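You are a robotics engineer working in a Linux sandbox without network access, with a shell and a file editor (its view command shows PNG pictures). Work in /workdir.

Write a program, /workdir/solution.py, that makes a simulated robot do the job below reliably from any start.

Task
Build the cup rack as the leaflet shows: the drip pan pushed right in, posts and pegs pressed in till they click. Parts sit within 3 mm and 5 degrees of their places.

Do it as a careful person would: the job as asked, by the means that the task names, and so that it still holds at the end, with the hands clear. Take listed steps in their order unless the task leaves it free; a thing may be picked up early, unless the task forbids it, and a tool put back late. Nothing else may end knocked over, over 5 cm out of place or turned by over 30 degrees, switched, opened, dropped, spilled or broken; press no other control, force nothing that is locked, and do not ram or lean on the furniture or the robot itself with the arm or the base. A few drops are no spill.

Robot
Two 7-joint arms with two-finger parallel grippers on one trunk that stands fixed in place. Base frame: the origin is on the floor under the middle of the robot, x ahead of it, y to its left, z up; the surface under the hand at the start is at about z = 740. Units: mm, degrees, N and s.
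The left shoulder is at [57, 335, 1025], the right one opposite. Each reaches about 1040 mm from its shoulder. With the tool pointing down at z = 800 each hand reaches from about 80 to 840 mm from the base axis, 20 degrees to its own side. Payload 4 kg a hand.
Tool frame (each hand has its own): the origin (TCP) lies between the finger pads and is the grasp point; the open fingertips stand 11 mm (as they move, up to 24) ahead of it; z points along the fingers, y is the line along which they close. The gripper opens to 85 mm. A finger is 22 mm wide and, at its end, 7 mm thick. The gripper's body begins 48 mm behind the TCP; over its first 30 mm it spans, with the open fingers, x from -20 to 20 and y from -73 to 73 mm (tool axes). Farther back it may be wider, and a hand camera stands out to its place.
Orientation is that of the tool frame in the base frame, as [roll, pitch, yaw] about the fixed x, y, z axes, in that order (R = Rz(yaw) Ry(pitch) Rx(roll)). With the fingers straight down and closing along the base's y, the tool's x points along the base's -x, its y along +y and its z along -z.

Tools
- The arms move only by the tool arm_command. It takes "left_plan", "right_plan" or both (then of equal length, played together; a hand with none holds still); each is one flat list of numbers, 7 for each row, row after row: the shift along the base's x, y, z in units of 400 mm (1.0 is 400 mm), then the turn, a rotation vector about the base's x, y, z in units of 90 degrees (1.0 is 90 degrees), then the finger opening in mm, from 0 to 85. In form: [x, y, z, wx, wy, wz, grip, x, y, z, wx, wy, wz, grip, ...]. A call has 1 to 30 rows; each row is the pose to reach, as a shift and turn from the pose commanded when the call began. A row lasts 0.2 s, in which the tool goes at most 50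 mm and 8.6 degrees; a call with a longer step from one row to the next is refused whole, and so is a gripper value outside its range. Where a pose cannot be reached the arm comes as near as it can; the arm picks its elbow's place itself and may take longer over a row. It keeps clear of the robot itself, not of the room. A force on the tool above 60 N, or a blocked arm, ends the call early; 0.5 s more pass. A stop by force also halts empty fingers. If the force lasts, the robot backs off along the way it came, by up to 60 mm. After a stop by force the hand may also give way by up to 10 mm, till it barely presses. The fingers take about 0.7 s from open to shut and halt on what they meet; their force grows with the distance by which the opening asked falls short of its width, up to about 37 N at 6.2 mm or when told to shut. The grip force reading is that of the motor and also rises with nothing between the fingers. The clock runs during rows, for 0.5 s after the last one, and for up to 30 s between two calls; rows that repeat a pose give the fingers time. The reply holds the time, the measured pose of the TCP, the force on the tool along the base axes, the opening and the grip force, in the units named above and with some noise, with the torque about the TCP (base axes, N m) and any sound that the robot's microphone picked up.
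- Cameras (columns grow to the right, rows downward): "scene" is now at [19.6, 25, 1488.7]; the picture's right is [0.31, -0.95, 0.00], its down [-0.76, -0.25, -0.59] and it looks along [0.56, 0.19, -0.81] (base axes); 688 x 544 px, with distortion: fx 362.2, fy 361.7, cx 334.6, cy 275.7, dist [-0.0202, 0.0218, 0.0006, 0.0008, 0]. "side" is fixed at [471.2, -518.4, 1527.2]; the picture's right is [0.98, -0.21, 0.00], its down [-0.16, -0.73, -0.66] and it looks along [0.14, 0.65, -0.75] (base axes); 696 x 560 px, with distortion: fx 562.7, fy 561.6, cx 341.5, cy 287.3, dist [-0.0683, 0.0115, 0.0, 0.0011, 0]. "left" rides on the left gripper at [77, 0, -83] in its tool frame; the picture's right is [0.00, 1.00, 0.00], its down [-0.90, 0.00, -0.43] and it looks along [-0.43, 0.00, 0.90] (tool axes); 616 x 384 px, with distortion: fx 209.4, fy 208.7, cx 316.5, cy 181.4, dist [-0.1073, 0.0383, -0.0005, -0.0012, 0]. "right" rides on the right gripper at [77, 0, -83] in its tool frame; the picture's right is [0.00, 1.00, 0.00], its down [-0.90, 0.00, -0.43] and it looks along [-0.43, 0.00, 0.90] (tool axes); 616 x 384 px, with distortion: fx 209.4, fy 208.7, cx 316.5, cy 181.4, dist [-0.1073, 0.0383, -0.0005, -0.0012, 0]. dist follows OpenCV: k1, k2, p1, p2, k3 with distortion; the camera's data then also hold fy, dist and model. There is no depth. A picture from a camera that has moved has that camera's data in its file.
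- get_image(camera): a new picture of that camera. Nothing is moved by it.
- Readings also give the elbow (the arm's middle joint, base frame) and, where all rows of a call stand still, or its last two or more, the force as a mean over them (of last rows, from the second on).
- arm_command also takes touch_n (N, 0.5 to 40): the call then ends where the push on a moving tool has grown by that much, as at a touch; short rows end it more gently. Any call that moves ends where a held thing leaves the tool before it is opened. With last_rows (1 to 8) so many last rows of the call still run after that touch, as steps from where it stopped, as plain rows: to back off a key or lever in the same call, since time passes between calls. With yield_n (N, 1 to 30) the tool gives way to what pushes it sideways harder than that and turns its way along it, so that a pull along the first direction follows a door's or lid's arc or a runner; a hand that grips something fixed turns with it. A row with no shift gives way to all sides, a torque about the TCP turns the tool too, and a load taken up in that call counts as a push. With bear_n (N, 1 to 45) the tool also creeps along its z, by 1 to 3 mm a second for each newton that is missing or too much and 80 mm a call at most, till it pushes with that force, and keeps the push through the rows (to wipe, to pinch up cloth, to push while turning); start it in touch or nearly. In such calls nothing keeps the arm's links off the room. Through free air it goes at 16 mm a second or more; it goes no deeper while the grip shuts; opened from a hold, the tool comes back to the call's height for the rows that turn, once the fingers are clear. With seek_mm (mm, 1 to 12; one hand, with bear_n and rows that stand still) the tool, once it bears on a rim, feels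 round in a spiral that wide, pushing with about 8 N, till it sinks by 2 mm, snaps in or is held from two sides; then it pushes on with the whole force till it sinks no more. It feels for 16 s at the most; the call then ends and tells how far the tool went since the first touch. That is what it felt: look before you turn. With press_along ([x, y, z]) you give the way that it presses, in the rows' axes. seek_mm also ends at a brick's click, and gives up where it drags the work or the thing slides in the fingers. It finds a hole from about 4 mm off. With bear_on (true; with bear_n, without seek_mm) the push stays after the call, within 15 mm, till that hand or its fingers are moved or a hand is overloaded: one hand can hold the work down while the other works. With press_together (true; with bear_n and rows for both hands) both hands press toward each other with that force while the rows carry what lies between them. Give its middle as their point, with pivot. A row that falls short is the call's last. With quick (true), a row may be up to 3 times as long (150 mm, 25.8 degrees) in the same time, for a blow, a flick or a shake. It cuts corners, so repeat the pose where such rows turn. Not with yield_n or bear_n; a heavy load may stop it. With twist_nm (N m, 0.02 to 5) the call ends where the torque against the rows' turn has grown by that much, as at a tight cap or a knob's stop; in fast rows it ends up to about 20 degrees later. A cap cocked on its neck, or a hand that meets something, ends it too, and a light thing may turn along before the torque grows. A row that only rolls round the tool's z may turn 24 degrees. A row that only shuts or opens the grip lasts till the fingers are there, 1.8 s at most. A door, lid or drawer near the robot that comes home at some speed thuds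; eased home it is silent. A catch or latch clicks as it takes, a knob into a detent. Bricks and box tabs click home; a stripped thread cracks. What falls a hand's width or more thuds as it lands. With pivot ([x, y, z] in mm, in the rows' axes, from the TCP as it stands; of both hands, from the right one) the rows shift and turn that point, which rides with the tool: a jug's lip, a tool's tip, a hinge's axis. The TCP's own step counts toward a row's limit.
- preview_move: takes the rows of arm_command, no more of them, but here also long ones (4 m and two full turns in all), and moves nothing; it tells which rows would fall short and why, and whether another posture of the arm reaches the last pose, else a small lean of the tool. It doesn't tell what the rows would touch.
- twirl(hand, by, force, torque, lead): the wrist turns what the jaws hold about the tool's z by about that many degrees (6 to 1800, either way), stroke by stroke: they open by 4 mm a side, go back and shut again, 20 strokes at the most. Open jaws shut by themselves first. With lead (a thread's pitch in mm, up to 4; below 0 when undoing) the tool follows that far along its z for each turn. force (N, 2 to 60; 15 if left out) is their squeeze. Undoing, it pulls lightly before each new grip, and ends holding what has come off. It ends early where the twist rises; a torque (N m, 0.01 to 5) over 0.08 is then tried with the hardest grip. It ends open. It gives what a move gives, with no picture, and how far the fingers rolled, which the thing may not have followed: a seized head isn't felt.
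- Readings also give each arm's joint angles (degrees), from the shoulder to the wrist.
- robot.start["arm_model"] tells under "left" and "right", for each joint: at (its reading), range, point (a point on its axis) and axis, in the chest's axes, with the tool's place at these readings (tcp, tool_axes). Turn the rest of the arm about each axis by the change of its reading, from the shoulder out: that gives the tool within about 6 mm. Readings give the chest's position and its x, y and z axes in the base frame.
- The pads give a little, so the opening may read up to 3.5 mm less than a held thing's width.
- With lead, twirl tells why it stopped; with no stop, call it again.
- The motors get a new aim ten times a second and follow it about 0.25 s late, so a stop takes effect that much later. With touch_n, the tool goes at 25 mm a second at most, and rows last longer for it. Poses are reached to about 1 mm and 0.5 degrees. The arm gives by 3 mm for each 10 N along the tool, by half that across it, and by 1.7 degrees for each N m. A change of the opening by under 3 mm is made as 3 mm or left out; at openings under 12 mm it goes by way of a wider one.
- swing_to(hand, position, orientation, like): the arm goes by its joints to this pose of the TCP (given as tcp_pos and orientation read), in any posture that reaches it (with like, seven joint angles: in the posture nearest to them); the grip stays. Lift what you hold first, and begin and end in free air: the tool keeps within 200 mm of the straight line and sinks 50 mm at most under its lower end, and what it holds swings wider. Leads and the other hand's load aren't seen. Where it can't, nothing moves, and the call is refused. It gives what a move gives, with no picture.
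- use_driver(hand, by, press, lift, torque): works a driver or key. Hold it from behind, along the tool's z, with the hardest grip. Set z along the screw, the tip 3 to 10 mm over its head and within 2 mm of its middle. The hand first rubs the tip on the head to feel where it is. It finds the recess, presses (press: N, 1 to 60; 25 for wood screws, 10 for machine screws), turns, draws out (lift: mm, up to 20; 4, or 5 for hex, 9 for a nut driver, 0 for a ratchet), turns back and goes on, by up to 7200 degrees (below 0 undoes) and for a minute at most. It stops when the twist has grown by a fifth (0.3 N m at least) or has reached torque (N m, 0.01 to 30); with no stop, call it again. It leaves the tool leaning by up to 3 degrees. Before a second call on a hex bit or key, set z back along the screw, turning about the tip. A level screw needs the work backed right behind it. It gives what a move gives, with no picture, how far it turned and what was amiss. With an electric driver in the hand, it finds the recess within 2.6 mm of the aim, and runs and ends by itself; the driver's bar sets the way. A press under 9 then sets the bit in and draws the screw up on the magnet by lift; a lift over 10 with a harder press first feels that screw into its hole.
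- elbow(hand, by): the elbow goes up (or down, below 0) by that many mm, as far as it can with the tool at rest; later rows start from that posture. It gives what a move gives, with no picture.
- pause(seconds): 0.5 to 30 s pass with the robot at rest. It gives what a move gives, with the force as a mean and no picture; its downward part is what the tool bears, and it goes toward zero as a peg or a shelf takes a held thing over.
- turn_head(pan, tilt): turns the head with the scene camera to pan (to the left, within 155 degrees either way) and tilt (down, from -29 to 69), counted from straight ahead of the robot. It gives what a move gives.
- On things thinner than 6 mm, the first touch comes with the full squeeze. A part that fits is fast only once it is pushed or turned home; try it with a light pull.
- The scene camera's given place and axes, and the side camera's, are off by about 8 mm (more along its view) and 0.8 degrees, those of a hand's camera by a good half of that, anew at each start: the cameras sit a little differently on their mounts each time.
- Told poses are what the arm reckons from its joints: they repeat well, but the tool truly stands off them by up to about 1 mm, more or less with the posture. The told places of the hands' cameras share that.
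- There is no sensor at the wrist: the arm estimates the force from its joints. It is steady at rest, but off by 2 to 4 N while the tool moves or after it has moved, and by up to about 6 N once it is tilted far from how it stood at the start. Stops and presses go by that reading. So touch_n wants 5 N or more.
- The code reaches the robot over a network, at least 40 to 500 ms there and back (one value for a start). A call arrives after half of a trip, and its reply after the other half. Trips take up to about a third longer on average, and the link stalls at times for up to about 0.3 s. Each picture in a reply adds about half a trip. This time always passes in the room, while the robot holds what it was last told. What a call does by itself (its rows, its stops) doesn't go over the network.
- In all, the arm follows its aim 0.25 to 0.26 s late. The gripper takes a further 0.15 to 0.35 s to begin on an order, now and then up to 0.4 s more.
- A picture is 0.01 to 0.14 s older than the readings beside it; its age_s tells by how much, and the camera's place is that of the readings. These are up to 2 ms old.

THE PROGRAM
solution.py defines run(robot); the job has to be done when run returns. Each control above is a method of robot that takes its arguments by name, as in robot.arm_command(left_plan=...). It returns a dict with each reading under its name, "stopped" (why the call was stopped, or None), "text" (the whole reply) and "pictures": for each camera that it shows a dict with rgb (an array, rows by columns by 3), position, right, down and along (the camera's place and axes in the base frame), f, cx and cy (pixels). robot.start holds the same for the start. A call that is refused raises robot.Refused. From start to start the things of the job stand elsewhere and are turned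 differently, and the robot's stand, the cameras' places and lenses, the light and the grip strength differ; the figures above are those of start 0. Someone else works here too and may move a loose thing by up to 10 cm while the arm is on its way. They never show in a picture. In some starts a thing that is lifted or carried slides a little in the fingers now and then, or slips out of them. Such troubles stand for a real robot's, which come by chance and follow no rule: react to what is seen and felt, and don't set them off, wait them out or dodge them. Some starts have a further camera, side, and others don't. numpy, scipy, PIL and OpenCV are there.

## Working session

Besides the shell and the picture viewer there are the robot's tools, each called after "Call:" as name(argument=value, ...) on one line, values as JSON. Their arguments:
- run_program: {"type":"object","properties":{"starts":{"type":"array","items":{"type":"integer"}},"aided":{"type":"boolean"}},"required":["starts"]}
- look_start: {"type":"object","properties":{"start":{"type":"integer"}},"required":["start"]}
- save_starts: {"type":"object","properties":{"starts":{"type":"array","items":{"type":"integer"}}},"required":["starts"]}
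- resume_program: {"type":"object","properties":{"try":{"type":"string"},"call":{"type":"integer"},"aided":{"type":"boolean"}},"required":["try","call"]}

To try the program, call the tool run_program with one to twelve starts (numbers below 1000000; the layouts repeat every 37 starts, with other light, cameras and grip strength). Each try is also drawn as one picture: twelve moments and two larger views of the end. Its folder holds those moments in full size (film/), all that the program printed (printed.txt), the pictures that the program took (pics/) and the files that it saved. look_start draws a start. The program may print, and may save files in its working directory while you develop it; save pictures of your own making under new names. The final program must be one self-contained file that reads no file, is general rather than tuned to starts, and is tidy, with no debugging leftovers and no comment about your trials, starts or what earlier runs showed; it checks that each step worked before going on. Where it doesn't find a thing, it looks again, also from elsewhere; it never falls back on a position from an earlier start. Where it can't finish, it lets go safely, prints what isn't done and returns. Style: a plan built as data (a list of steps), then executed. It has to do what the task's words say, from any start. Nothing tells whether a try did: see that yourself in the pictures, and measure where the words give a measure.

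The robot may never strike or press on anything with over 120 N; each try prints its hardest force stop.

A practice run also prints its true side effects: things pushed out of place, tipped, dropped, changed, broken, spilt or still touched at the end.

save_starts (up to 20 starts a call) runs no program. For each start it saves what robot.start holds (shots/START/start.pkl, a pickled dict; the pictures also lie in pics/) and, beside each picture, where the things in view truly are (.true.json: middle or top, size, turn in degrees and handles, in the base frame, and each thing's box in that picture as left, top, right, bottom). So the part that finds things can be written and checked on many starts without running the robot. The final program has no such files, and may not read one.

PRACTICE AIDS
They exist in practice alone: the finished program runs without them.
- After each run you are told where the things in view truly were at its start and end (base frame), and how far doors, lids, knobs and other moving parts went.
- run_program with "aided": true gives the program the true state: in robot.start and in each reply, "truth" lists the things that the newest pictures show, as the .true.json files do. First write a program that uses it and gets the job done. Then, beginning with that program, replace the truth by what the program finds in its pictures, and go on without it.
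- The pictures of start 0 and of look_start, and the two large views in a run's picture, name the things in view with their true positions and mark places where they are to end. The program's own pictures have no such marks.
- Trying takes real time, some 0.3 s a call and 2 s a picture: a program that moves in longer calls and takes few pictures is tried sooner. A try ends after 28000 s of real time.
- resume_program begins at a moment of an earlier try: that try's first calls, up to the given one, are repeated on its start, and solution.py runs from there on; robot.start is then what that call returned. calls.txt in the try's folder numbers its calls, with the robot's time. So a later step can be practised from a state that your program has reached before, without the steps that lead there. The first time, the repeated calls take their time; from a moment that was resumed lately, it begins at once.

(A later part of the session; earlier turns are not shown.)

```bash
cd /workdir && sed -n 1,460p final.py
```

```text
"""Builds the cup rack.

The hands' cameras look the table over, and solid models of the parts are fitted to the pictures' edges.
PLAN, at the end of the file, lists the parts in the leaflet's order with their seats. For each step a hand,
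a grip and a path are chosen; the part is measured in the fingers, let into its seat by touch, pressed home
and measured again. After any setback the hands are emptied and the table is looked over anew.
"""

import collections
import contextlib
import copy
import functools
import itertools

import cv2
import numpy as np
from numpy.linalg import inv
from scipy.sparse import coo_matrix
from scipy.sparse.csgraph import dijkstra
from scipy.spatial import ConvexHull, KDTree
from scipy.spatial.transform import Rotation

CHANCE = np.random.default_rng(0)

# ----------------------------------------------------------------------------
# Poses (4 x 4 matrices; mm and degrees)
# ----------------------------------------------------------------------------


def pose(shift=(0, 0, 0), turn=(0, 0, 0)):
    """The pose with this origin and this rotation vector."""
    T = np.eye(4)
    T[:3, :3] = cv2.Rodrigues(np.radians(np.asarray(turn, float)))[0]
    T[:3, 3] = shift
    return T


def at(x=0, y=0, z=0, yaw=0):
    return pose((x, y, z), (0, 0, yaw))


def apply(T, points):
    return np.asarray(points, float) @ T[:3, :3].T + T[:3, 3]


def turn_of(T):
    return Rotation.from_matrix(T[:3, :3]).as_rotvec(degrees=True)


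def wrap(angle):
    return (angle + 180) % 360 - 180


def norm(v):
    return float(np.linalg.norm(v))


def unit(v):
    v = np.asarray(v, float)
    return v / np.maximum(np.linalg.norm(v, axis=-1, keepdims=True), 1e-9)


def shifted(T, shift):
    """The same pose, moved along the base axes."""
    return pose(shift) @ T


def turned(T, turn, about=None):
    """The same pose, turned about base axes through a point (its origin by default)."""
    about = T[:3, 3] if about is None else np.asarray(about, float)
    return pose(about, turn) @ pose(-about) @ T


def gap(A, B):
    """Distance and angle between two poses."""
    return norm(A[:3, 3] - B[:3, 3]), norm(turn_of(inv(A) @ B))


# ----------------------------------------------------------------------------
# Solid models: unions of convex pieces, with the edges that a camera can see
# ----------------------------------------------------------------------------


class Piece:
    """A convex solid. `lines` are its straight edges, `rings` its round ones, `side` and `ball` its curved faces."""

    def __init__(self, corners, lines=(), rings=(), side=None, ball=None):
        self.corners = np.array(corners, float)
        self.lines, self.rings, self.side, self.ball = list(lines), list(rings), side, ball


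def prism(outline, axis, low, high):
    """A convex outline, drawn out along an axis (0, 1, 2) from low to high."""
    ends = [np.insert(np.array(outline, float), axis, level, axis=1) for level in (low, high)]
    lines = [(e[i - 1], e[i]) for e in ends for i in range(len(e))] + list(zip(*ends))
    return Piece(np.vstack(ends), lines)


def box(x, y, z):
    return prism([(x[0], y[0]), (x[1], y[0]), (x[1], y[1]), (x[0], y[1])], 2, *z)


def rod(radius, z, x=0, y=0, bore=None):
    """An upright cylinder, with the mouth of a bore in its top if given."""
    a = np.linspace(0, 2 * np.pi, 16, endpoint=False)
    corners = [(x + radius * np.cos(t), y + radius * np.sin(t), level) for level in z for t in a]
    rings = [(x, y, level, radius) for level in z]
    if bore:
        rings.append((x, y, z[1], bore))
    return Piece(corners, rings=rings, side=(x, y, z[0], z[1], radius))


def domed_rod(radius, z):
    """An upright cylinder with a rounded head."""
    centre = z[1] - 0.8 * radius
    body = rod(radius, (z[0], centre))
    cap = [rod(radius * np.cos(a), [centre + radius * np.sin(a)] * 2).corners[:16:2] for a in (0.45, 0.93)]
    return Piece(np.vstack([body.corners, *cap]), rings=body.rings[:1], side=body.side, ball=((0, 0, centre), radius))


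class Model:
    def __init__(self, pieces, spacing=4.0):
        self.pieces = pieces
        self.corners = np.vstack([p.corners for p in pieces])
        planes = [np.unique(ConvexHull(p.corners).equations.round(6), axis=0) for p in pieces]
        self.planes = np.vstack(planes)
        self.first = np.cumsum([0] + [len(p) for p in planes[:-1]])
        self.spacing = spacing
        self.points, self.tangents = self._edges()
        self.sides = self._sides()
        self.low, self.high = self.corners.min(axis=0), self.corners.max(axis=0)
        self.middle, self.radius = (self.low + self.high) / 2, norm(self.high - self.low) / 2

    def _along(self, length):
        n = max(1, round(length / self.spacing))
        return (np.arange(n) + 0.5) / n

    def _edges(self):
        points, tangents = [np.zeros((0, 3))], [np.zeros((0, 3))]
        for piece in self.pieces:
            for a, b in piece.lines:
                if norm(b - a) > 3.5:
                    t = self._along(norm(b - a))
                    points.append(a + t[:, None] * (b - a))
                    tangents.append(np.tile(unit(b - a), (len(t), 1)))
        points, tangents = np.vstack(points), np.vstack(tangents)
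        # A seam between flush pieces has solid on exactly half of its sides, or on all.
        u = unit(np.cross(tangents, [0.31, 0.52, 0.79]))
        v = np.cross(tangents, u)
        around = np.linspace(0, 2 * np.pi, 16, endpoint=False)
        solid = np.mean([self.depth(points + 0.3 * (np.cos(a) * u + np.sin(a) * v)) > 0
                         for a in around], axis=0)
        real = (solid < 0.47) | ((solid > 0.6) & (solid < 0.9))
        points, tangents = [points[real]], [tangents[real]]
        for piece in self.pieces:
            for x, y, z, r in piece.rings:
                a = 2 * np.pi * self._along(4 * np.pi * r)
                points.append(np.c_[x + r * np.cos(a), y + r * np.sin(a), z + 0 * a])
                tangents.append(np.c_[-np.sin(a), np.cos(a), 0 * a])
        return np.vstack(points), np.vstack(tangents)

    def _sides(self):
        rows = [(x, y, z0 + t * (z1 - z0), r)
                for x, y, z0, z1, r in (p.side for p in self.pieces if p.side)
                for t in self._along(1.5 * abs(z1 - z0)) if abs(z1 - z0) > 3.5]
        return np.array(rows).reshape(-1, 4)

    def depth(self, points):
        """How far inside the solid each point is (below zero: at least that far outside)."""
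        d = points @ self.planes[:, :3].T + self.planes[:, 3]
        return -np.maximum.reduceat(d, self.first, axis=1).min(axis=1)

    def clearance(self, points, enough=25.0):
        """About how far the nearest of the points is from the solid."""
        near = points[((points > self.low - enough) & (points < self.high + enough)).all(axis=1)]
        return min(enough, -self.depth(near).max()) if len(near) else enough

    def hits(self, eye, points, margin=-0.25):
        """At what share of the way from the eye to each point the solid, grown by margin, is met (else 1)."""
        near = np.linalg.norm(np.cross(unit(points - eye), self.middle - eye), axis=1) < self.radius + 4
        normals = self.planes[:, :3].astype(np.float32)
        start = (normals @ eye + self.planes[:, 3] - margin).astype(np.float32)
        rate = (points[near] - eye).astype(np.float32) @ normals.T
        rate[np.abs(rate) < 1e-6] = 1e-6
        t = -start / rate
        enter = np.maximum(0, np.maximum.reduceat(np.where(rate < 0, t, 0), self.first, axis=1))
        leave = np.minimum(1, np.minimum.reduceat(np.where(rate > 0, t, 1), self.first, axis=1))
        shares = np.ones(len(points))
        shares[near] = np.where(enter < leave, enter, 1).min(axis=1)
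        return shares

    def hides(self, eye, points, margin=-0.25):
        return self.hits(eye, points, margin) < 1

    def skin(self):
        """Points a few millimetres apart all over the solid."""
        points = [self.corners, self.points]
        for piece in self.pieces:
            for a, b, c in piece.corners[ConvexHull(piece.corners).simplices]:
                n = int(max(norm(a - b), norm(b - c), norm(c - a)) / 7) + 1
                i, j = np.triu_indices(n + 1)
                points.append(a + np.outer(i / n, b - a) + np.outer(1 - j / n, c - a))
        points = np.vstack(points)
        return points[np.unique((points / 6).round(), axis=0, return_index=True)[1]]

    def core(self):
        """Points well inside the solid."""
        points = np.random.default_rng(0).uniform(self.low, self.high, (20000, 3))
        return points[self.depth(points) > 0.9][:150]

    def outline(self, eye):
        """All edge points with their tangents, the horizons of the curved faces included."""
        centre, r = self.sides[:, :3], self.sides[:, 3:]
        to_eye = (eye - centre) * [1, 1, 0]
        cos = np.clip(r / np.maximum(np.linalg.norm(to_eye, axis=1, keepdims=True), 1e-6), 0, 1)
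        u = unit(to_eye)
        v = np.cross([0, 0, 1], u) * np.sqrt(1 - cos ** 2)
        flanks = np.vstack([centre + r * (u * cos + v), centre + r * (u * cos - v)])
        points, tangents = [self.points, flanks], [self.tangents, np.tile([0, 0, 1.0], (len(flanks), 1))]
        for centre, r in (piece.ball for piece in self.pieces if piece.ball):
            sight, a = unit(eye - centre), 2 * np.pi * self._along(4 * np.pi * r)[:, None]
            u = unit(np.cross(sight, [0.31, 0.52, 0.79]))
            spokes = u * np.cos(a) + np.cross(sight, u) * np.sin(a)
            points.append(centre + r * unit(spokes + sight * r / norm(eye - centre)))
            tangents.append(np.cross(sight, spokes))
        return np.vstack(points), np.vstack(tangents)

# ----------------------------------------------------------------------------
# The gripper (tool frame)
# ----------------------------------------------------------------------------

FULL_OPENING = 85.0
DOWN = np.diag([-1.0, 1.0, -1.0, 1.0])      # fingers down, the camera on the robot's side


def tip_reach(opening):
    """How far the fingertips stand ahead of the TCP; they swing forward as they shut."""
    return np.sqrt(57.5 ** 2 - (opening / 2 - 5.7) ** 2) - 33.0


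@functools.lru_cache(maxsize=None)
def _fingers_model(opening):
    half, tip = opening / 2, tip_reach(opening)
    pieces = [rod(38, (-140, -76)), box((-20, 20), (-32, 32), (-100, -63))]
    for s in (1, -1):
        pad = [(half, tip), (half + 7.5, tip), (half + 12, tip - 8), (half + 13, tip - 38), (half, tip - 38)]
        knuckle = [(half + 1, tip - 38), (half + 13, tip - 34), (half + 32, tip - 46), (half + 32, tip - 57),
                   (half + 1, tip - 50)]
        inner = [(half + 1, tip - 42), (half + 13, tip - 42), (20, -80), (7, -80)]
        outer = [(half + 20, tip - 50), (half + 32, tip - 50), (64 + 0.2 * half, -66 - 0.45 * half),
                 (46 + 0.2 * half, -78 - 0.35 * half)]
        for outline, width in ((pad, 11), (knuckle, 13.5), (inner, 19.5), (outer, 13.5)):
            pieces.append(prism([(s * y, z) for y, z in outline], 0, -width, width))
    return Model(pieces)


def fingers_model(opening):
    return _fingers_model(2 * round(opening / 2))


@functools.lru_cache(maxsize=None)
def hand_model(opening):
    """The whole hand with its camera and the wrist."""
    return Model(fingers_model(opening).pieces + [
        box((-17, 17), (-20, 20), (-80, -48)), box((62, 99), (-15, 15), (-116, -83)),
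        box((-55, -31), (-15, 15), (-122, -82)), box((30, 80), (-48, 48), (-175, -145)),
        box((-42, 42), (-42, 42), (-355, -140))], spacing=12)

# ----------------------------------------------------------------------------
# Pictures, and fitting models to their edges
# ----------------------------------------------------------------------------

EDGE_CONTRAST = 0.045       # the change of brightness across a pixel at which an edge counts half
LUCK = 0.3                  # the share of a model's edges that may be found where there is no such thing


class View:
    """A picture with the pose of its camera, and of the hand that carries the camera."""

    def __init__(self, picture, opening=None):
        self.rgb = np.ascontiguousarray(picture["rgb"][:, :, :3])
        self.size = np.array(self.rgb.shape[1::-1])
        self.focal = np.array([picture["f"], picture.get("fy", picture["f"])], float)
        self.centre = np.array([picture["cx"], picture["cy"]], float)
        self.lens = np.array([[self.focal[0], 0, self.centre[0]], [0, self.focal[1], self.centre[1]], [0, 0, 1]])
        self.dist = np.array(picture.get("dist", np.zeros(5)), float)
        self.told = np.eye(4)
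        axes = np.array([picture["right"], picture["down"], picture["along"]], float).T
        self.told[:3, :3] = Rotation.from_matrix(axes).as_matrix()
        self.told[:3, 3] = picture["position"]
        self.camera = self.told
        self.arm, self.tool, self.opening = None, None, opening
        self.tone = cv2.GaussianBlur(self.rgb.astype(np.float32), (0, 0), 0.5)
        self.colours = None         # worked out when first needed

    @property
    def eye(self):
        return self.camera[:3, 3]

    def pixels(self, local):
        """Pixel places of points given in the camera's frame."""
        z = np.maximum(local[..., 2], 1.0)
        x, y = local[..., 0] / z, local[..., 1] / z
        k1, k2, p1, p2, k3 = self.dist
        r2 = np.minimum(x * x + y * y, 6.0)
        radial = 1 + r2 * (k1 + r2 * (k2 + r2 * k3))
        u = x * radial + 2 * p1 * x * y + p2 * (r2 + 2 * x * x)
        v = y * radial + 2 * p2 * x * y + p1 * (r2 + 2 * y * y)
        return np.stack([u, v], axis=-1) * self.focal + self.centre

    def project(self, points):
        return self.pixels(apply(inv(self.camera), points))

    def inside(self, uv, border=3):
        return ((uv > border) & (uv < self.size - 1 - border)).all(axis=-1)

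    def shows(self, points, blockers):
        """Which of the points lie in the picture, hidden neither by the fingers nor by a (model, pose, margin)."""
        local = apply(inv(self.camera), points)
        shown = (local[:, 2] > 15) & self.inside(self.pixels(local))
        for model, T, margin in [(fingers_model(self.opening), self.tool, 1.0), *blockers]:
            shown[shown] = ~model.hides(apply(inv(T), self.eye), apply(inv(T), points[shown]), margin)
        return shown

    def edge_points(self, model, T, others=()):
        """The model's edge points (own frame) that show in this picture when it is at T."""
        points, tangents = model.outline(apply(inv(T), self.eye))
        shown = self.shows(apply(T, points), [(model, T, -0.25)] + [(m, U, 0.3) for m, U in others])
        return points[shown], tangents[shown]

    def edges_near(self, uv, along, reach):
        """Places (pixels across the edge) and strengths of the best edges near each point."""
        across = along[:, ::-1] * [-1, 1]
        steps = np.arange(-reach - 1, reach + 1.01, 0.5)
        profile = 0
        for slide in (-1.0, 0.0, 1.0):
            grid = (uv + slide * along)[:, None] + steps[None, :, None] * across[:, None]
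            profile = profile + cv2.remap(self.tone, grid.astype(np.float32), None,
                                          cv2.INTER_CUBIC, borderMode=cv2.BORDER_REPLICATE)
        slope = (profile[:, 2:] - profile[:, :-2]) / 3
        grey = slope.mean(axis=2)
        g = np.sqrt(grey ** 2 + 3 * ((slope - grey[..., None]) ** 2).sum(axis=2))
        left, mid, right = g[:, :-2], g[:, 1:-1], g[:, 2:]
        level = profile[:, 2:-2].mean(axis=2) / 3 + 25
        peak = np.where((mid > left) & (mid >= right), mid / level, 0)
        place = steps[2:-2] + 0.25 * (left - right) / np.minimum(left - 2 * mid + right, -1e-9)
        best = np.argsort(-peak, axis=1)[:, :4]
        peak, place = np.take_along_axis(peak, best, 1), np.take_along_axis(place, best, 1)
        strength = peak ** 2 / (peak ** 2 + EDGE_CONTRAST ** 2)
        return np.where(peak > 0, place, 0), strength, across


class Match:
    """A model's visible edge points in one picture, with the picture's edges near them."""

    def __init__(self, view, model, T, reach, others=()):
        self.view = view
        points, tangents = view.edge_points(model, T, others)
        uv = view.project(apply(T, points))
        step = view.project(apply(T, points + 0.5 * tangents)) - uv
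        length = np.linalg.norm(step, axis=1)
        keep = length > 0.04
        self.points, self.uv = points[keep], uv[keep]
        self.weight = np.minimum(1.0, length[keep] * model.spacing * 0.7)
        self.place, self.strength = np.zeros((2, 0, 4))
        self.across = np.zeros((0, 2))
        if keep.any():
            self.place, self.strength, self.across = view.edges_near(self.uv, unit(step[keep]), reach)

    def offsets(self, in_camera):
        """How far each point has moved across its edge with the model at this pose."""
        return ((self.view.pixels(apply(in_camera, self.points)) - self.uv) * self.across).sum(axis=1)

    def pull(self, offsets, width):
        """Where each point is drawn to, relative to its present place, and how strongly."""
        miss = self.place - offsets[:, None]
        like = self.strength * np.exp(-0.5 * (miss / width) ** 2)
        total = like.sum(axis=1)
        return (like * miss).sum(axis=1) / (total + 1e-9), self.weight * total / (total + 0.15)

    def support(self, offsets, width=0.9):
        miss = self.place - offsets[:, None]
        return (self.strength * np.exp(-0.5 * (miss / width) ** 2)).max(axis=1, initial=0)


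def adjust(scene, spread, reaches, others=()):
    """Finds the parameters at which models lie on the pictures' edges.

    scene(x) lists (view, camera pose, model, model pose); spread is what is known of x
    beforehand (zero mean). Gives x, the share of the edges that were found, and their number.
    """
    spread = np.asarray(spread, float)
    x = np.zeros(len(spread))

    def in_cameras(x):
        return [inv(camera) @ T for _, camera, _, T in scene(x)]

    for reach in reaches:
        matches, shown = [], scene(x)
        for view, camera, model, T in shown:
            view.camera = camera
            fellows = [(m, U) for v, _, m, U in shown if v is view and U is not T]
            matches.append(Match(view, model, T, reach, fellows + list(others)))
        before = np.concatenate([m.offsets(U) for m, U in zip(matches, in_cameras(x))])
        rates = np.array([np.concatenate([m.offsets(U) for m, U in zip(matches, in_cameras(x + 0.05 * e))])
                          - before for e in np.eye(len(x))]).T / 0.05
        cuts = np.cumsum([len(m.points) for m in matches])[:-1]
        change = np.zeros(len(x))
        for width in np.maximum(0.55, reach * np.array([0.6, 0.6, 0.45, 0.45, 0.35, 0.35, 0.3])):
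            pulls = [m.pull(o, width) for m, o in zip(matches, np.split(rates @ change, cuts))]
            miss, weight = (np.concatenate(column) for column in zip(*pulls))
            information = (rates.T * weight) @ rates + np.diag(spread ** -2)
            change += np.linalg.solve(information, rates.T @ (weight * miss) - (x + change) / spread ** 2)
        x += change
    support = np.concatenate([m.support(o) for m, o in zip(matches, np.split(rates @ change, cuts))])
    weight = np.concatenate([m.weight for m in matches])
    return x, float(support @ weight / (weight.sum() + 8)), weight.sum() + 8


class Fit:
    """Models that move as one, fitted to pictures from a first guess.

    members and others (which may hide them) are lists of (model, pose). spread says how far
    the guess may be off along and about the axes of frame. `motion` leads from it to the fit.
    """

    def __init__(self, members, views, frame, spread, reaches=(5, 3, 2, 2), others=()):
        back = inv(frame)

        def scene(x):
            motion = frame @ pose(x[:3], x[3:]) @ back
            return [(view, view.camera, model, motion @ T) for view in views for model, T in members]

        self.change, self.score, edges = adjust(scene, spread, reaches, others)
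        self.motion = frame @ pose(self.change[:3], self.change[3:]) @ back
        self.pose, self.edges = self.motion @ members[0][1], edges / len(views)
        self.middle = apply(self.pose, members[0][0].middle)

    def beats(self, rival, margin=0.0):
        """Whether it is the better fit. At one and the same place, the one that explains more edges is."""
        if norm(self.middle - rival.middle) > 24:
            return self.score > rival.score + margin
        return (self.score - LUCK) * self.edges > (rival.score - LUCK + margin) * rival.edges

# ----------------------------------------------------------------------------
# The arms
# ----------------------------------------------------------------------------

ROW_SHIFT, ROW_TURN, CALL_ROWS = 48.0, 8.3, 30
SWING_HEIGHT = 1080.0
EASY_POSTURE = np.array([0.0, 45, 0, 80, 0, 60, 0])
EASY_LOW = np.array([-120.0, -15, -170, 14, -150, 12, -165])
EASY_HIGH = np.array([120.0, 110, 170, 135, 150, 112, 165])


def between(A, B, step=ROW_SHIFT):
    """Poses one row apart on the straight line from A (left out) to B."""
    turn, shift = turn_of(B @ inv(A)), B[:3, 3] - A[:3, 3]
```

```bash
cd /workdir && grep -nE '(#|""").*(\btrial|\bstarts?\b|\bruns?\b|earlier|debug|TODO|practice|truth)' final.py; grep -nE "open\(|pickle|truth|print\(" final.py; cp final.py solution.py; cp final.py final_032.py; cat lg.sh sh.sh
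```

```text
948:def footprint(model, T, margin=0.0):
1140:                around = footprint(thing.kind.model, thing.pose, 25)
1353:                allowed &= ~footprint(thing.kind.model, thing.pose)
1484:            heights[footprint(thing.kind.model, thing.pose, 10)] = 0
1493:                heights[by_wall & footprint(thing.kind.model, shifted(thing.pose, (behind, 0, 0)), 14)] = 0
1499:        unlike = np.abs(np.log(stats[1:, cv2.CC_STAT_AREA] / footprint(kind.model, at(500) @ kind.rests[0]).sum()))
1507:                    under = footprint(piece, thing.pose)
1510:            around = footprint(thing.kind.model, thing.pose, 60)
1631:        free[footprint(BASE.model, site, 80) | footprint(HOLDER.model, site @ HOLDER_SEAT, 80)
1632:             | footprint(PAN.model, site @ pose(PAN_WAY) @ PAN_SEAT, 35)] = 0
2266:        return things, any(self.bench.clutter[footprint(step.kind.model, T)].mean() > 2 for T in poses)
2396:            print(f"Setback: {trouble}")
2402:        print(f"While clearing the hands: {trouble}")
2404:    print("Not done: " + ", ".join(undone) if undone else "The rack is built.")
#!/bin/bash
# lg.sh run : short story of a run
for d in runs/$1*; do echo "== $d"; grep -E "SETBACK|DROP|stray|nudge|REFUSED|Error|DONE|site|  ! |leg " $d/log.txt | grep -v -E "'heard': 'snap'}|hand\): touch|slipped out|left the tool|sank and bears|since the first" | sed -E 's/the commanded pose is now the measured one//; s/stopped in row [0-9]+ //; s/ +/ /g; s/ [0-9]+s / /; s/\.[0-9]+//g; s/SETBACK (the )?/X /; s/there is no way to bring the (.*) to its place/no way \1/; s/None \{.(left|right) hand out of reach, approached as far as the arm can.: .row [0-9]+ /reach /' | awk '/DONE/{printf "%s ", substr($3,1,4); next} / leg /{printf "%s", "."; next} {m=$0; sub(/^#[0-9]+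 /,"",m); if (m==last) {printf "^"; next}; last=m; printf "\n  %s | ", substr($0,1,'${2:-110}')}'; echo; done
#!/bin/bash
# sh.sh run_folder from to [width] [more filter]
awk -v a=$2 -v b=$3 '{n=substr($1,2)+0} n>=a&&n<=b' runs/$1/log.txt | grep -v -E "path|elbow|out of reach.: .row 1'|${5:-check|found}" | cut -c1-${4:-175}; echo
```

Call:
run_program(starts=[200,201,202,203,204,205,206,207,208,209], aided=false)

```text
start 200: the program ran to its end; ended at 834 s after 413 calls; force stops 0; side effects: none; picture: runs/032_start200/film.png
truly, at the start (base frame, mm): cup rack base middle [611.0, 201.0, 768.0], turned -91.0 degrees; drip pan middle [724.0, -115.0, 755.0], turned -90.0 degrees; saucer comb middle [801.0, 533.0, 763.0], turned -1.0 degrees; chopstick holder middle [889.0, -155.0, 780.0], turned 94.0 degrees; divider middle [555.0, 27.0, 789.0], turned -70.0 degrees; upper tier middle [541.0, 538.0, 752.0], turned 71.0 degrees; carrying bar middle [440.0, 265.0, 757.0], turned 110.0 degrees; carrying bar middle [743.0, 173.0, 757.0], turned -11.0 degrees; rack post middle [609.0, -71.0, 816.0], turned 93.0 degrees; rack post middle [612.0, -131.0, 816.0], turned 93.0 degrees; rack post middle [614.0, -191.0, 816.0], turned 93.0 degrees; rack post middle [617.0, -251.0, 816.0], turned 93.0 degrees; cup peg middle [502.0, -96.0, 748.0], turned -173.0 degrees; cup peg middle [567.0, -163.0, 782.0], turned 93.0 degrees; cup peg middle [482.0, -245.0, 748.0], turned -130.0 degrees; post block middle [591.0, -162.0, 752.0], turned -87.0 degrees
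truly, at the end (base frame, mm): cup rack base middle [423.0, 60.0, 768.0], turned -130.0 degrees; drip pan middle [411.0, 71.0, 759.0], turned -130.0 degrees; saucer comb middle [423.0, 60.0, 791.0], turned 50.0 degrees; chopstick holder middle [345.0, -30.0, 785.0], turned -130.0 degrees; divider middle [342.0, -34.0, 794.0], turned -130.0 degrees; upper tier middle [423.0, 61.0, 893.0], turned -130.0 degrees; carrying bar middle [493.0, 143.0, 922.0], turned 50.0 degrees; carrying bar middle [353.0, -21.0, 922.0], turned 50.0 degrees; rack post middle [537.0, 105.0, 848.0], turned 50.0 degrees; rack post middle [309.0, 16.0, 848.0], turned 49.0 degrees; rack post middle [449.0, 180.0, 848.0], turned 50.0 degrees; rack post middle [397.0, -59.0, 848.0], turned 49.0 degrees; cup peg middle [423.0, 61.0, 919.0], turned -120.0 degrees; cup peg middle [384.0, 15.0, 919.0], turned 45.0 degrees; cup peg middle [462.0, 107.0, 919.0], turned -124.0 degrees; sealing ring middle [544.0, -495.0, 754.0], turned 90.0 degrees
Setback: the fingers do not get hold of the saucer comb
The rack is built.

start 201: the program ran to its end; ended at 858 s after 462 calls; force stops 0; side effects: none; picture: runs/032_start201/film.png
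truly, at the start (base frame, mm): cup rack base middle [640.0, 139.0, 768.0], turned -91.0 degrees; drip pan middle [713.0, -138.0, 755.0], turned -89.0 degrees; saucer comb middle [768.0, 478.0, 763.0], turned 145.0 degrees; chopstick holder middle [740.0, -318.0, 780.0], turned 88.0 degrees; divider middle [426.0, 28.0, 789.0], turned -71.0 degrees; upper tier middle [489.0, 460.0, 752.0], turned -154.0 degrees; carrying bar middle [761.0, 159.0, 757.0], turned -175.0 degrees; carrying bar middle [421.0, 235.0, 757.0], turned 108.0 degrees; rack post middle [591.0, -100.0, 816.0], turned 90.0 degrees; rack post middle [591.0, -160.0, 816.0], turned 90.0 degrees; rack post middle [591.0, -220.0, 816.0], turned 90.0 degrees; rack post middle [591.0, -280.0, 816.0], turned 90.0 degrees; cup peg middle [464.0, -148.0, 748.0], turned -144.0 degrees; cup peg middle [511.0, -172.0, 748.0], turned 170.0 degrees; cup peg middle [521.0, -329.0, 748.0], turned -140.0 degrees; post block middle [569.0, -190.0, 752.0], turned -90.0 degrees
truly, at the end (base frame, mm): cup rack base middle [402.0, 158.0, 768.0], turned -140.0 degrees; drip pan middle [391.0, 169.0, 759.0], turned -140.0 degrees; saucer comb middle [402.0, 158.0, 791.0], turned -140.0 degrees; chopstick holder middle [311.0, 81.0, 785.0], turned -140.0 degrees; divider middle [308.0, 78.0, 794.0], turned -140.0 degrees; upper tier middle [402.0, 157.0, 893.0], turned 40.0 degrees; carrying bar middle [485.0, 227.0, 922.0], turned -140.0 degrees; carrying bar middle [319.0, 89.0, 922.0], turned -140.0 degrees; rack post middle [448.0, 272.0, 848.0], turned 41.0 degrees; rack post middle [357.0, 44.0, 848.0], turned 40.0 degrees; rack post middle [282.0, 133.0, 848.0], turned 40.0 degrees; rack post middle [522.0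, 183.0, 848.0], turned 100.0 degrees; cup peg middle [356.0, 119.0, 919.0], turned -129.0 degrees; cup peg middle [448.0, 196.0, 919.0], turned -148.0 degrees; cup peg middle [402.0, 157.0, 919.0], turned -152.0 degrees; sealing ring middle [544.0, -545.0, 754.0], turned 90.0 degrees
Setback: the fingers do not get hold of the carrying bar
The rack is built.

start 202: the program ran to its end; ended at 1125 s after 525 calls; force stops 0; side effects: none; picture: runs/032_start202/film.png
truly, at the start (base frame, mm): cup rack base middle [432.0, 177.0, 768.0], turned -170.0 degrees; drip pan middle [822.0, -119.0, 755.0], turned -87.0 degrees; saucer comb middle [813.0, 532.0, 763.0], turned 32.0 degrees; chopstick holder middle [635.0, -180.0, 780.0], turned -109.0 degrees; divider middle [561.0, 22.0, 789.0], turned -76.0 degrees; upper tier middle [538.0, 486.0, 752.0], turned 56.0 degrees; carrying bar middle [731.0, 221.0, 757.0], turned 160.0 degrees; carrying bar middle [679.0, 35.0, 757.0], turned -167.0 degrees; rack post middle [548.0, -52.0, 816.0], turned 87.0 degrees; rack post middle [545.0, -112.0, 816.0], turned 87.0 degrees; rack post middle [541.0, -172.0, 816.0], turned 87.0 degrees; rack post middle [538.0, -231.0, 816.0], turned 87.0 degrees; cup peg middle [390.0, -101.0, 748.0], turned -154.0 degrees; cup peg middle [450.0, -141.0, 748.0], turned -42.0 degrees; cup peg middle [458.0, -188.0, 748.0], turned -165.0 degrees; post block middle [521.0, -140.0, 752.0], turned -93.0 degrees
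truly, at the end (base frame, mm): cup rack base middle [422.0, 181.0, 768.0], turned -40.0 degrees; drip pan middle [413.0, 169.0, 759.0], turned -40.0 degrees; saucer comb middle [422.0, 182.0, 791.0], turned -40.0 degrees; chopstick holder middle [514.0, 104.0, 785.0], turned -40.0 degrees; divider middle [517.0, 102.0, 794.0], turned 140.0 degrees; upper tier middle [422.0, 182.0, 893.0], turned -40.0 degrees; carrying bar middle [505.0, 112.0, 922.0], turned -40.0 degrees; carrying bar middle [340.0, 251.0, 922.0], turned 140.0 degrees; rack post middle [302.0, 206.0, 848.0], turned 140.0 degrees; rack post middle [542.0, 156.0, 848.0], turned 140.0 degrees; rack post middle [468.0, 67.0, 848.0], turned 140.0 degrees; rack post middle [377.0, 295.0, 848.0], turned 140.0 degrees; cup peg middle [468.0, 143.0, 919.0], turned -56.0 degrees; cup peg middle [422.0, 182.0, 919.0], turned 172.0 degrees; cup peg middle [376.0, 220.0, 919.0], turned -36.0 degrees; sealing ring middle [544.0, -495.0, 754.0], turned 90.0 degrees
Setback: the drip pan is not where it was
Setback: the fingers do not get hold of the peg
Setback: the peg was hemmed in
The rack is built.

start 203: the program ran to its end; ended at 938 s after 448 calls; force stops 0; side effects: none; picture: runs/032_start203/film.png
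truly, at the start (base frame, mm): cup rack base middle [576.0, 134.0, 768.0], turned -3.0 degrees; drip pan middle [700.0, -228.0, 755.0], turned -91.0 degrees; saucer comb middle [815.0, 460.0, 763.0], turned 82.0 degrees; chopstick holder middle [931.0, -209.0, 780.0], turned 27.0 degrees; divider middle [543.0, -95.0, 789.0], turned -91.0 degrees; upper tier middle [560.0, 421.0, 752.0], turned 36.0 degrees; carrying bar middle [746.0, 229.0, 757.0], turned -179.0 degrees; carrying bar middle [486.0, 0.0, 757.0], turned -63.0 degrees; rack post middle [586.0, -182.0, 816.0], turned 91.0 degrees; rack post middle [586.0, -242.0, 816.0], turned 91.0 degrees; rack post middle [587.0, -302.0, 816.0], turned 91.0 degrees; rack post middle [587.0, -362.0, 816.0], turned 91.0 degrees; cup peg middle [458.0, -122.0, 748.0], turned -103.0 degrees; cup peg middle [450.0, -211.0, 748.0], turned 152.0 degrees; cup peg middle [455.0, -326.0, 748.0], turned 170.0 degrees; post block middle [565.0, -273.0, 752.0], turned -89.0 degrees
truly, at the end (base frame, mm): cup rack base middle [404.0, 158.0, 768.0], turned -140.0 degrees; drip pan middle [394.0, 170.0, 759.0], turned -140.0 degrees; saucer comb middle [404.0, 157.0, 791.0], turned -140.0 degrees; chopstick holder middle [313.0, 81.0, 785.0], turned -140.0 degrees; divider middle [310.0, 78.0, 794.0], turned 40.0 degrees; upper tier middle [404.0, 157.0, 893.0], turned -140.0 degrees; carrying bar middle [487.0, 227.0, 922.0], turned 40.0 degrees; carrying bar middle [321.0, 88.0, 922.0], turned 40.0 degrees; rack post middle [358.0, 44.0, 848.0], turned 47.0 degrees; rack post middle [284.0, 133.0, 848.0], turned 40.0 degrees; rack post middle [524.0, 183.0, 848.0], turned 130.0 degrees; rack post middle [450.0, 272.0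, 848.0], turned 160.0 degrees; cup peg middle [450.0, 196.0, 919.0], turned -152.0 degrees; cup peg middle [358.0, 119.0, 919.0], turned -147.0 degrees; cup peg middle [404.0, 157.0, 919.0], turned -151.0 degrees; sealing ring middle [544.0, -595.0, 754.0], turned 90.0 degrees
Setback: the upper tier has slipped out of the fingers
The rack is built.

start 204: the program ran to its end; ended at 842 s after 438 calls; force stops 0; side effects: none; picture: runs/032_start204/film.png
truly, at the start (base frame, mm): cup rack base middle [544.0, 203.0, 768.0], turned 56.0 degrees; drip pan middle [722.0, -107.0, 755.0], turned -91.0 degrees; saucer comb middle [676.0, 593.0, 763.0], turned -72.0 degrees; chopstick holder middle [774.0, -266.0, 780.0], turned -79.0 degrees; divider middle [584.0, 17.0, 789.0], turned -92.0 degrees; upper tier middle [402.0, 512.0, 752.0], turned 129.0 degrees; carrying bar middle [711.0, 306.0, 757.0], turned 172.0 degrees; carrying bar middle [726.0, 140.0, 757.0], turned 167.0 degrees; rack post middle [597.0, -49.0, 816.0], turned 93.0 degrees; rack post middle [600.0, -109.0, 816.0], turned 93.0 degrees; rack post middle [603.0, -169.0, 816.0], turned 93.0 degrees; rack post middle [606.0, -229.0, 816.0], turned 93.0 degrees; cup peg middle [490.0, -52.0, 748.0], turned 168.0 degrees; cup peg middle [501.0, -147.0, 748.0], turned -134.0 degrees; cup peg middle [553.0, -275.0, 748.0], turned -95.0 degrees; post block middle [580.0, -140.0, 752.0], turned -87.0 degrees
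truly, at the end (base frame, mm): cup rack base middle [359.0, 141.0, 768.0], turned 80.0 degrees; drip pan middle [374.0, 139.0, 759.0], turned 80.0 degrees; saucer comb middle [360.0, 143.0, 791.0], turned -100.0 degrees; chopstick holder middle [379.0, 259.0, 785.0], turned 80.0 degrees; divider middle [380.0, 263.0, 794.0], turned -100.0 degrees; upper tier middle [359.0, 142.0, 893.0], turned 80.0 degrees; carrying bar middle [378.0, 248.0, 922.0], turned 80.0 degrees; carrying bar middle [340.0, 35.0, 922.0], turned 80.0 degrees; rack post middle [435.0, 238.0, 848.0], turned -100.0 degrees; rack post middle [283.0, 45.0, 848.0], turned -100.0 degrees; rack post middle [321.0, 258.0, 848.0], turned -100.0 degrees; rack post middle [398.0, 25.0, 848.0], turned -100.0 degrees; cup peg middle [370.0, 201.0, 919.0], turned 72.0 degrees; cup peg middle [359.0, 142.0, 919.0], turned -156.0 degrees; cup peg middle [349.0, 83.0, 919.0], turned 88.0 degrees; sealing ring middle [544.0, -495.0, 754.0], turned 90.0 degrees
The rack is built.

start 205: the program ran to its end; ended at 939 s after 432 calls; force stops 0; side effects: none; picture: runs/032_start205/film.png
truly, at the start (base frame, mm): cup rack base middle [533.0, 282.0, 768.0], turned -94.0 degrees; drip pan middle [749.0, -76.0, 755.0], turned 8.0 degrees; saucer comb middle [870.0, 566.0, 763.0], turned 180.0 degrees; chopstick holder middle [834.0, -235.0, 780.0], turned -76.0 degrees; divider middle [652.0, 150.0, 789.0], turned -94.0 degrees; upper tier middle [569.0, 555.0, 752.0], turned -3.0 degrees; carrying bar middle [742.0, 434.0, 757.0], turned 178.0 degrees; carrying bar middle [711.0, 266.0, 757.0], turned -151.0 degrees; rack post middle [616.0, -24.0, 816.0], turned 83.0 degrees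; rack post middle [608.0, -83.0, 816.0], turned 83.0 degrees; rack post middle [601.0, -143.0, 816.0], turned 83.0 degrees; rack post middle [593.0, -202.0, 816.0], turned 83.0 degrees; cup peg middle [465.0, -69.0, 748.0], turned 148.0 degrees; cup peg middle [473.0, -124.0, 748.0], turned -130.0 degrees; cup peg middle [464.0, -207.0, 748.0], turned -54.0 degrees; post block middle [583.0, -110.0, 752.0], turned -97.0 degrees
truly, at the end (base frame, mm): cup rack base middle [339.0, 139.0, 768.0], turned 90.0 degrees; drip pan middle [354.0, 139.0, 759.0], turned 90.0 degrees; saucer comb middle [339.0, 139.0, 791.0], turned -89.0 degrees; chopstick holder middle [338.0, 258.0, 785.0], turned 90.0 degrees; divider middle [338.0, 262.0, 794.0], turned -89.0 degrees; upper tier middle [339.0, 139.0, 893.0], turned -90.0 degrees; carrying bar middle [340.0, 31.0, 922.0], turned -90.0 degrees; carrying bar middle [338.0, 247.0, 922.0], turned 90.0 degrees; rack post middle [280.0, 246.0, 848.0], turned -90.0 degrees; rack post middle [397.0, 31.0, 848.0], turned -90.0 degrees; rack post middle [281.0, 30.0, 848.0], turned -90.0 degrees; rack post middle [396.0, 247.0, 848.0], turned -29.0 degrees; cup peg middle [339.0, 199.0, 919.0], turned 84.0 degrees; cup peg middle [339.0, 139.0, 919.0], turned 85.0 degrees; cup peg middle [339.0, 79.0, 919.0], turned 79.0 degrees; sealing ring middle [544.0, -445.0, 754.0], turned 90.0 degrees
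The rack is built.

start 206: the program ran to its end; ended at 1030 s after 543 calls; force stops 0; side effects: none; picture: runs/032_start206/film.png
truly, at the start (base frame, mm): cup rack base middle [612.0, 227.0, 768.0], turned -100.0 degrees; drip pan middle [682.0, -94.0, 755.0], turned -96.0 degrees; saucer comb middle [760.0, 565.0, 763.0], turned 49.0 degrees; chopstick holder middle [832.0, -171.0, 780.0], turned -87.0 degrees; divider middle [556.0, 14.0, 789.0], turned -113.0 degrees; upper tier middle [501.0, 477.0, 752.0], turned 1.0 degrees; carrying bar middle [734.0, 250.0, 757.0], turned 0.0 degrees; carrying bar middle [432.0, 130.0, 757.0], turned -76.0 degrees; rack post middle [563.0, -96.0, 816.0], turned 82.0 degrees; rack post middle [555.0, -156.0, 816.0], turned 82.0 degrees; rack post middle [547.0, -215.0, 816.0], turned 82.0 degrees; rack post middle [539.0, -274.0, 816.0], turned 82.0 degrees; cup peg middle [466.0, 11.0, 748.0], turned 151.0 degrees; cup peg middle [437.0, -142.0, 748.0], turned -165.0 degrees; cup peg middle [446.0, -251.0, 748.0], turned -107.0 degrees; post block middle [529.0, -182.0, 752.0], turned -98.0 degrees
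truly, at the end (base frame, mm): cup rack base middle [317.0, 161.0, 768.0], turned 90.0 degrees; drip pan middle [333.0, 162.0, 759.0], turned 90.0 degrees; saucer comb middle [318.0, 161.0, 791.0], turned -91.0 degrees; chopstick holder middle [318.0, 280.0, 785.0], turned 90.0 degrees; divider middle [318.0, 284.0, 794.0], turned -90.0 degrees; upper tier middle [317.0, 160.0, 893.0], turned 90.0 degrees; carrying bar middle [318.0, 269.0, 922.0], turned -90.0 degrees; carrying bar middle [316.0, 52.0, 922.0], turned -90.0 degrees; rack post middle [375.0, 52.0, 848.0], turned -102.0 degrees; rack post middle [260.0, 269.0, 848.0], turned 150.0 degrees; rack post middle [259.0, 53.0, 848.0], turned -91.0 degrees; rack post middle [376.0, 268.0, 848.0], turned 180.0 degrees; cup peg middle [318.0, 220.0, 919.0], turned 78.0 degrees; cup peg middle [317.0, 160.0, 919.0], turned 87.0 degrees; cup peg middle [317.0, 100.0, 919.0], turned -102.0 degrees; sealing ring middle [544.0, -495.0, 754.0], turned 90.0 degrees
Setback: the chopstick holder has slipped out of the fingers
Setback: the peg has slipped out of the fingers
Setback: the carrying bar has slipped out of the fingers
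The rack is built.

start 207: the program ran to its end; ended at 788 s after 429 calls; force stops 0; side effects: none; picture: runs/032_start207/film.png
truly, at the start (base frame, mm): cup rack base middle [576.0, 142.0, 768.0], turned 41.0 degrees; drip pan middle [786.0, -188.0, 755.0], turned -95.0 degrees; saucer comb middle [817.0, 508.0, 763.0], turned 44.0 degrees; chopstick holder middle [482.0, -265.0, 780.0], turned 168.0 degrees; divider middle [584.0, -35.0, 789.0], turned -90.0 degrees; upper tier middle [562.0, 488.0, 752.0], turned -63.0 degrees; carrying bar middle [793.0, 193.0, 757.0], turned -177.0 degrees; carrying bar middle [692.0, -34.0, 757.0], turned 75.0 degrees; rack post middle [641.0, -100.0, 816.0], turned 90.0 degrees; rack post middle [641.0, -160.0, 816.0], turned 90.0 degrees; rack post middle [641.0, -220.0, 816.0], turned 90.0 degrees; rack post middle [641.0, -280.0, 816.0], turned 90.0 degrees; cup peg middle [501.0, -155.0, 748.0], turned 142.0 degrees; cup peg middle [595.0, -190.0, 782.0], turned 90.0 degrees; cup peg middle [602.0, -350.0, 748.0], turned -153.0 degrees; sealing ring middle [563.0, -393.0, 754.0], turned 81.0 degrees
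truly, at the end (base frame, mm): cup rack base middle [462.0, 59.0, 768.0], turned -130.0 degrees; drip pan middle [449.0, 67.0, 759.0], turned -130.0 degrees; saucer comb middle [462.0, 60.0, 791.0], turned -130.0 degrees; chopstick holder middle [386.0, -34.0, 785.0], turned -130.0 degrees; divider middle [383.0, -37.0, 794.0], turned -130.0 degrees; upper tier middle [462.0, 58.0, 893.0], turned 50.0 degrees; carrying bar middle [530.0, 142.0, 922.0], turned 51.0 degrees; carrying bar middle [392.0, -25.0, 922.0], turned -130.0 degrees; rack post middle [438.0, -62.0, 848.0], turned 50.0 degrees; rack post middle [486.0, 179.0, 848.0], turned 170.0 degrees; rack post middle [348.0, 12.0, 848.0], turned 51.0 degrees; rack post middle [575.0, 105.0, 848.0], turned 171.0 degrees; cup peg middle [462.0, 58.0, 919.0], turned -130.0 degrees; cup peg middle [424.0, 12.0, 919.0], turned 44.0 degrees; cup peg middle [500.0, 104.0, 919.0], turned -125.0 degrees; sealing ring middle [539.0, -541.0, 754.0], turned 81.0 degrees
Setback: the base is not where it was
The rack is built.

start 208: the program ran to its end; ended at 1108 s after 484 calls; force stops 0; side effects: none; picture: runs/032_start208/film.png
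truly, at the start (base frame, mm): cup rack base middle [447.0, 249.0, 768.0], turned -116.0 degrees; drip pan middle [770.0, -128.0, 755.0], turned 147.0 degrees; saucer comb middle [720.0, 631.0, 763.0], turned -143.0 degrees; chopstick holder middle [374.0, -50.0, 780.0], turned 21.0 degrees; divider middle [630.0, 180.0, 789.0], turned -88.0 degrees; upper tier middle [470.0, 534.0, 752.0], turned 89.0 degrees; carrying bar middle [693.0, 370.0, 757.0], turned 82.0 degrees; carrying bar middle [665.0, 73.0, 757.0], turned -83.0 degrees; rack post middle [590.0, -12.0, 816.0], turned 88.0 degrees; rack post middle [588.0, -72.0, 816.0], turned 88.0 degrees; rack post middle [585.0, -132.0, 816.0], turned 88.0 degrees; rack post middle [583.0, -192.0, 816.0], turned 88.0 degrees; cup peg middle [377.0, 36.0, 748.0], turned 126.0 degrees; cup peg middle [541.0, -100.0, 782.0], turned 88.0 degrees; cup peg middle [547.0, -239.0, 748.0], turned 45.0 degrees; post block middle [565.0, -101.0, 752.0], turned -92.0 degrees
truly, at the end (base frame, mm): cup rack base middle [334.0, 161.0, 768.0], turned 79.0 degrees; drip pan middle [349.0, 158.0, 759.0], turned 79.0 degrees; saucer comb middle [335.0, 162.0, 791.0], turned 79.0 degrees; chopstick holder middle [355.0, 279.0, 785.0], turned 79.0 degrees; divider middle [355.0, 283.0, 794.0], turned -101.0 degrees; upper tier middle [334.0, 162.0, 893.0], turned 79.0 degrees; carrying bar middle [314.0, 56.0, 922.0], turned 79.0 degrees; carrying bar middle [354.0, 268.0, 922.0], turned 79.0 degrees; rack post middle [411.0, 257.0, 848.0], turned -101.0 degrees; rack post middle [297.0, 278.0, 848.0], turned 88.0 degrees; rack post middle [371.0, 44.0, 848.0], turned -91.0 degrees; rack post middle [257.0, 66.0, 848.0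], turned -101.0 degrees; cup peg middle [334.0, 162.0, 919.0], turned -110.0 degrees; cup peg middle [346.0, 221.0, 919.0], turned 143.0 degrees; cup peg middle [323.0, 103.0, 919.0], turned 86.0 degrees; sealing ring middle [525.0, -455.0, 754.0], turned 88.0 degrees
Setback: the peg is not where it was
The rack is built.

start 209: the program ran to its end; ended at 718 s after 383 calls; force stops 0; side effects: none; picture: runs/032_start209/film.png
truly, at the start (base frame, mm): cup rack base middle [579.0, 216.0, 768.0], turned 90.0 degrees; drip pan middle [809.0, -123.0, 755.0], turned -86.0 degrees; saucer comb middle [895.0, 522.0, 763.0], turned 179.0 degrees; chopstick holder middle [758.0, -262.0, 780.0], turned -90.0 degrees; divider middle [688.0, 5.0, 789.0], turned -75.0 degrees; upper tier middle [559.0, 487.0, 752.0], turned -141.0 degrees; carrying bar middle [686.0, 136.0, 757.0], turned 179.0 degrees; carrying bar middle [784.0, 173.0, 757.0], turned -162.0 degrees; rack post middle [659.0, -67.0, 816.0], turned 90.0 degrees; rack post middle [659.0, -127.0, 816.0], turned 90.0 degrees; rack post middle [659.0, -187.0, 816.0], turned 90.0 degrees; rack post middle [660.0, -247.0, 816.0], turned 90.0 degrees; cup peg middle [613.0, -97.0, 782.0], turned 90.0 degrees; cup peg middle [480.0, -130.0, 748.0], turned -128.0 degrees; cup peg middle [507.0, -243.0, 748.0], turned 111.0 degrees; sealing ring middle [594.0, -345.0, 754.0], turned 90.0 degrees
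truly, at the end (base frame, mm): cup rack base middle [395.0, 100.0, 768.0], turned 80.0 degrees; drip pan middle [410.0, 99.0, 759.0], turned 80.0 degrees; saucer comb middle [395.0, 101.0, 791.0], turned -100.0 degrees; chopstick holder middle [416.0, 218.0, 785.0], turned 80.0 degrees; divider middle [417.0, 222.0, 794.0], turned 80.0 degrees; upper tier middle [395.0, 101.0, 893.0], turned -100.0 degrees; carrying bar middle [413.0, 207.0, 922.0], turned -100.0 degrees; carrying bar middle [377.0, -5.0, 922.0], turned -100.0 degrees; rack post middle [320.0, 4.0, 848.0], turned -99.0 degrees; rack post middle [356.0, 217.0, 848.0], turned -100.0 degrees; rack post middle [434.0, -16.0, 848.0], turned -98.0 degrees; rack post middle [470.0, 197.0, 848.0], turned -100.0 degrees; cup peg middle [405.0, 160.0, 919.0], turned 74.0 degrees; cup peg middle [385.0, 41.0, 919.0], turned 76.0 degrees; cup peg middle [395.0, 100.0, 919.0], turned 91.0 degrees; sealing ring middle [594.0, -495.0, 754.0], turned 90.0 degrees
The rack is built.
```

```bash
cd /workdir && ls runs/032_start207 runs/032_start207/film | head -40; cat chk.py; python3 chk.py 031 2>&1 | tail -14 | cut -c1-220
```

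```text
runs/032_start207:
calls.txt
film
film.png
pics
printed.txt
solution.py

runs/032_start207/film:
00_0s.png
01_22s.png
02_81s.png
03_112s.png
04_149s.png
05_189s.png
06_264s.png
07_327s.png
08_406s.png
09_510s.png
10_703s.png
11_788s.png
import pickle,glob,sys,numpy as np,collections,re
from scipy.optimize import least_squares
for d in sorted(sum([glob.glob(f'runs/{r}*') for r in sys.argv[1:]],[])):
    ent=[]
    with open(d+'/truth.pkl','rb') as f:
        try:
            while 1: ent.append(pickle.load(f))
        except EOFError: pass
    seen={}
    for n,tr in ent[-14:]:
        tr=tr['things'] if isinstance(tr,dict) else tr
        for t in tr:
            if 'centre' in t: seen[(t['name'],tuple(np.round(np.array(t['centre'])/25)))]=t
    b=[t for t in seen.values() if t['name']=='cup rack base'][-1]
    def loc(x,t):
        a=np.radians(b['yaw']+x[2]); R=np.array([[np.cos(a),np.sin(a)],[-np.sin(a),np.cos(a)]])
        p=R@(np.array(t['centre'][:2])-b['centre'][:2]-x[:2])
        return p-{'rack post':[np.sign(p[0])*108,np.sign(p[1])*58],'carrying bar':[np.sign(p[0])*108,0],'cup peg':[60*round(p[0]/60),0],'drip pan':[0,-15],'chopstick holder':[119.3,0],'divider':[123,0]}.get(t['name'],[0,0])
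    x=least_squares(lambda x:np.concatenate([loc(x,t) for t in seen.values() if t['name'] in('rack post','cup rack base','upper tier','cup peg')]),np.zeros(3)).x
    log=open(d+'/log.txt').read()
    own=re.findall(r'seated chopstick holder [\d.]+ (\[.*?\])',log); leg=re.findall(r'leg chopstick holder [\d.]+ (.*)',log)
    print(d[5:],*[t['name'][:4]+str(loc(x,t).round(1).tolist()) for n in('drip pan','saucer comb','chopstick holder','divider') for t in seen.values() if t['name']==n],own[-1],leg[-1])
031_start103 drip[-1.1, -0.4] sauc[0.1, -1.3] chop[0.7, -0.1] divi[1.3, -0.5] [0.2 0.6 -0.4] right [3.5 -41.8 84.3] 0.00 0
031_start105 drip[-0.3, -0.2] sauc[-0.3, 0.4] chop[0.5, -1.2] divi[1.1, -0.8] [0.2 0.0 0.1] right [8.2 -41.8 86.4] 16.00 0
031_start106 drip[1.3, -0.5] sauc[-0.0, -0.0] chop[0.0, -1.3] divi[-0.2, -0.3] [0.5 -0.7 -1.1] right [3.5 41.8 84.3] 0.00 0
031_start107 drip[0.7, -0.5] sauc[0.1, 0.7] chop[-0.3, 0.6] divi[0.2, 0.2] [0.3 0.6 0.3] right [-5.3 41.8 86.6] 28.00 0
031_start108 drip[0.6, 0.2] sauc[0.0, -1.3] chop[-0.2, 1.1] divi[1.1, 0.8] [0.5 0.5 0.4] right [3.5 0.0 77.8] 0.00 0
031_start109 drip[0.6, -0.7] sauc[1.5, 0.4] chop[0.1, 0.3] divi[1.5, 0.4] [-0.0 -0.3 -0.1] right [3.5 0.0 77.8] 0.00 0
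031_start110 drip[-0.9, -0.6] sauc[-1.0, -1.6] chop[0.7, -0.1] divi[0.0, -0.1] [-1.2 0.5 -1.5] right [8.2 -41.8 86.4] 16.00 0
031_start129 drip[-0.7, 0.0] sauc[-1.3, -0.1] chop[0.2, -0.9] divi[0.8, -1.9] [0.3 -0.9 0.1] right [3.5 3.4 80.0] 16.00 0
031_start86 drip[1.1, -1.1] sauc[-0.7, -0.9] chop[0.0, -0.5] divi[0.8, -0.3] [0.3 0.6 0.3] right [3.5 -41.8 84.3] 0.00 0
031_start92 drip[-1.8, -0.6] sauc[1.1, 0.3] chop[0.3, 0.0] divi[1.0, -1.0] [0.6 0.3 0.4] right [3.5 3.4 80.0] 16.00 0
```

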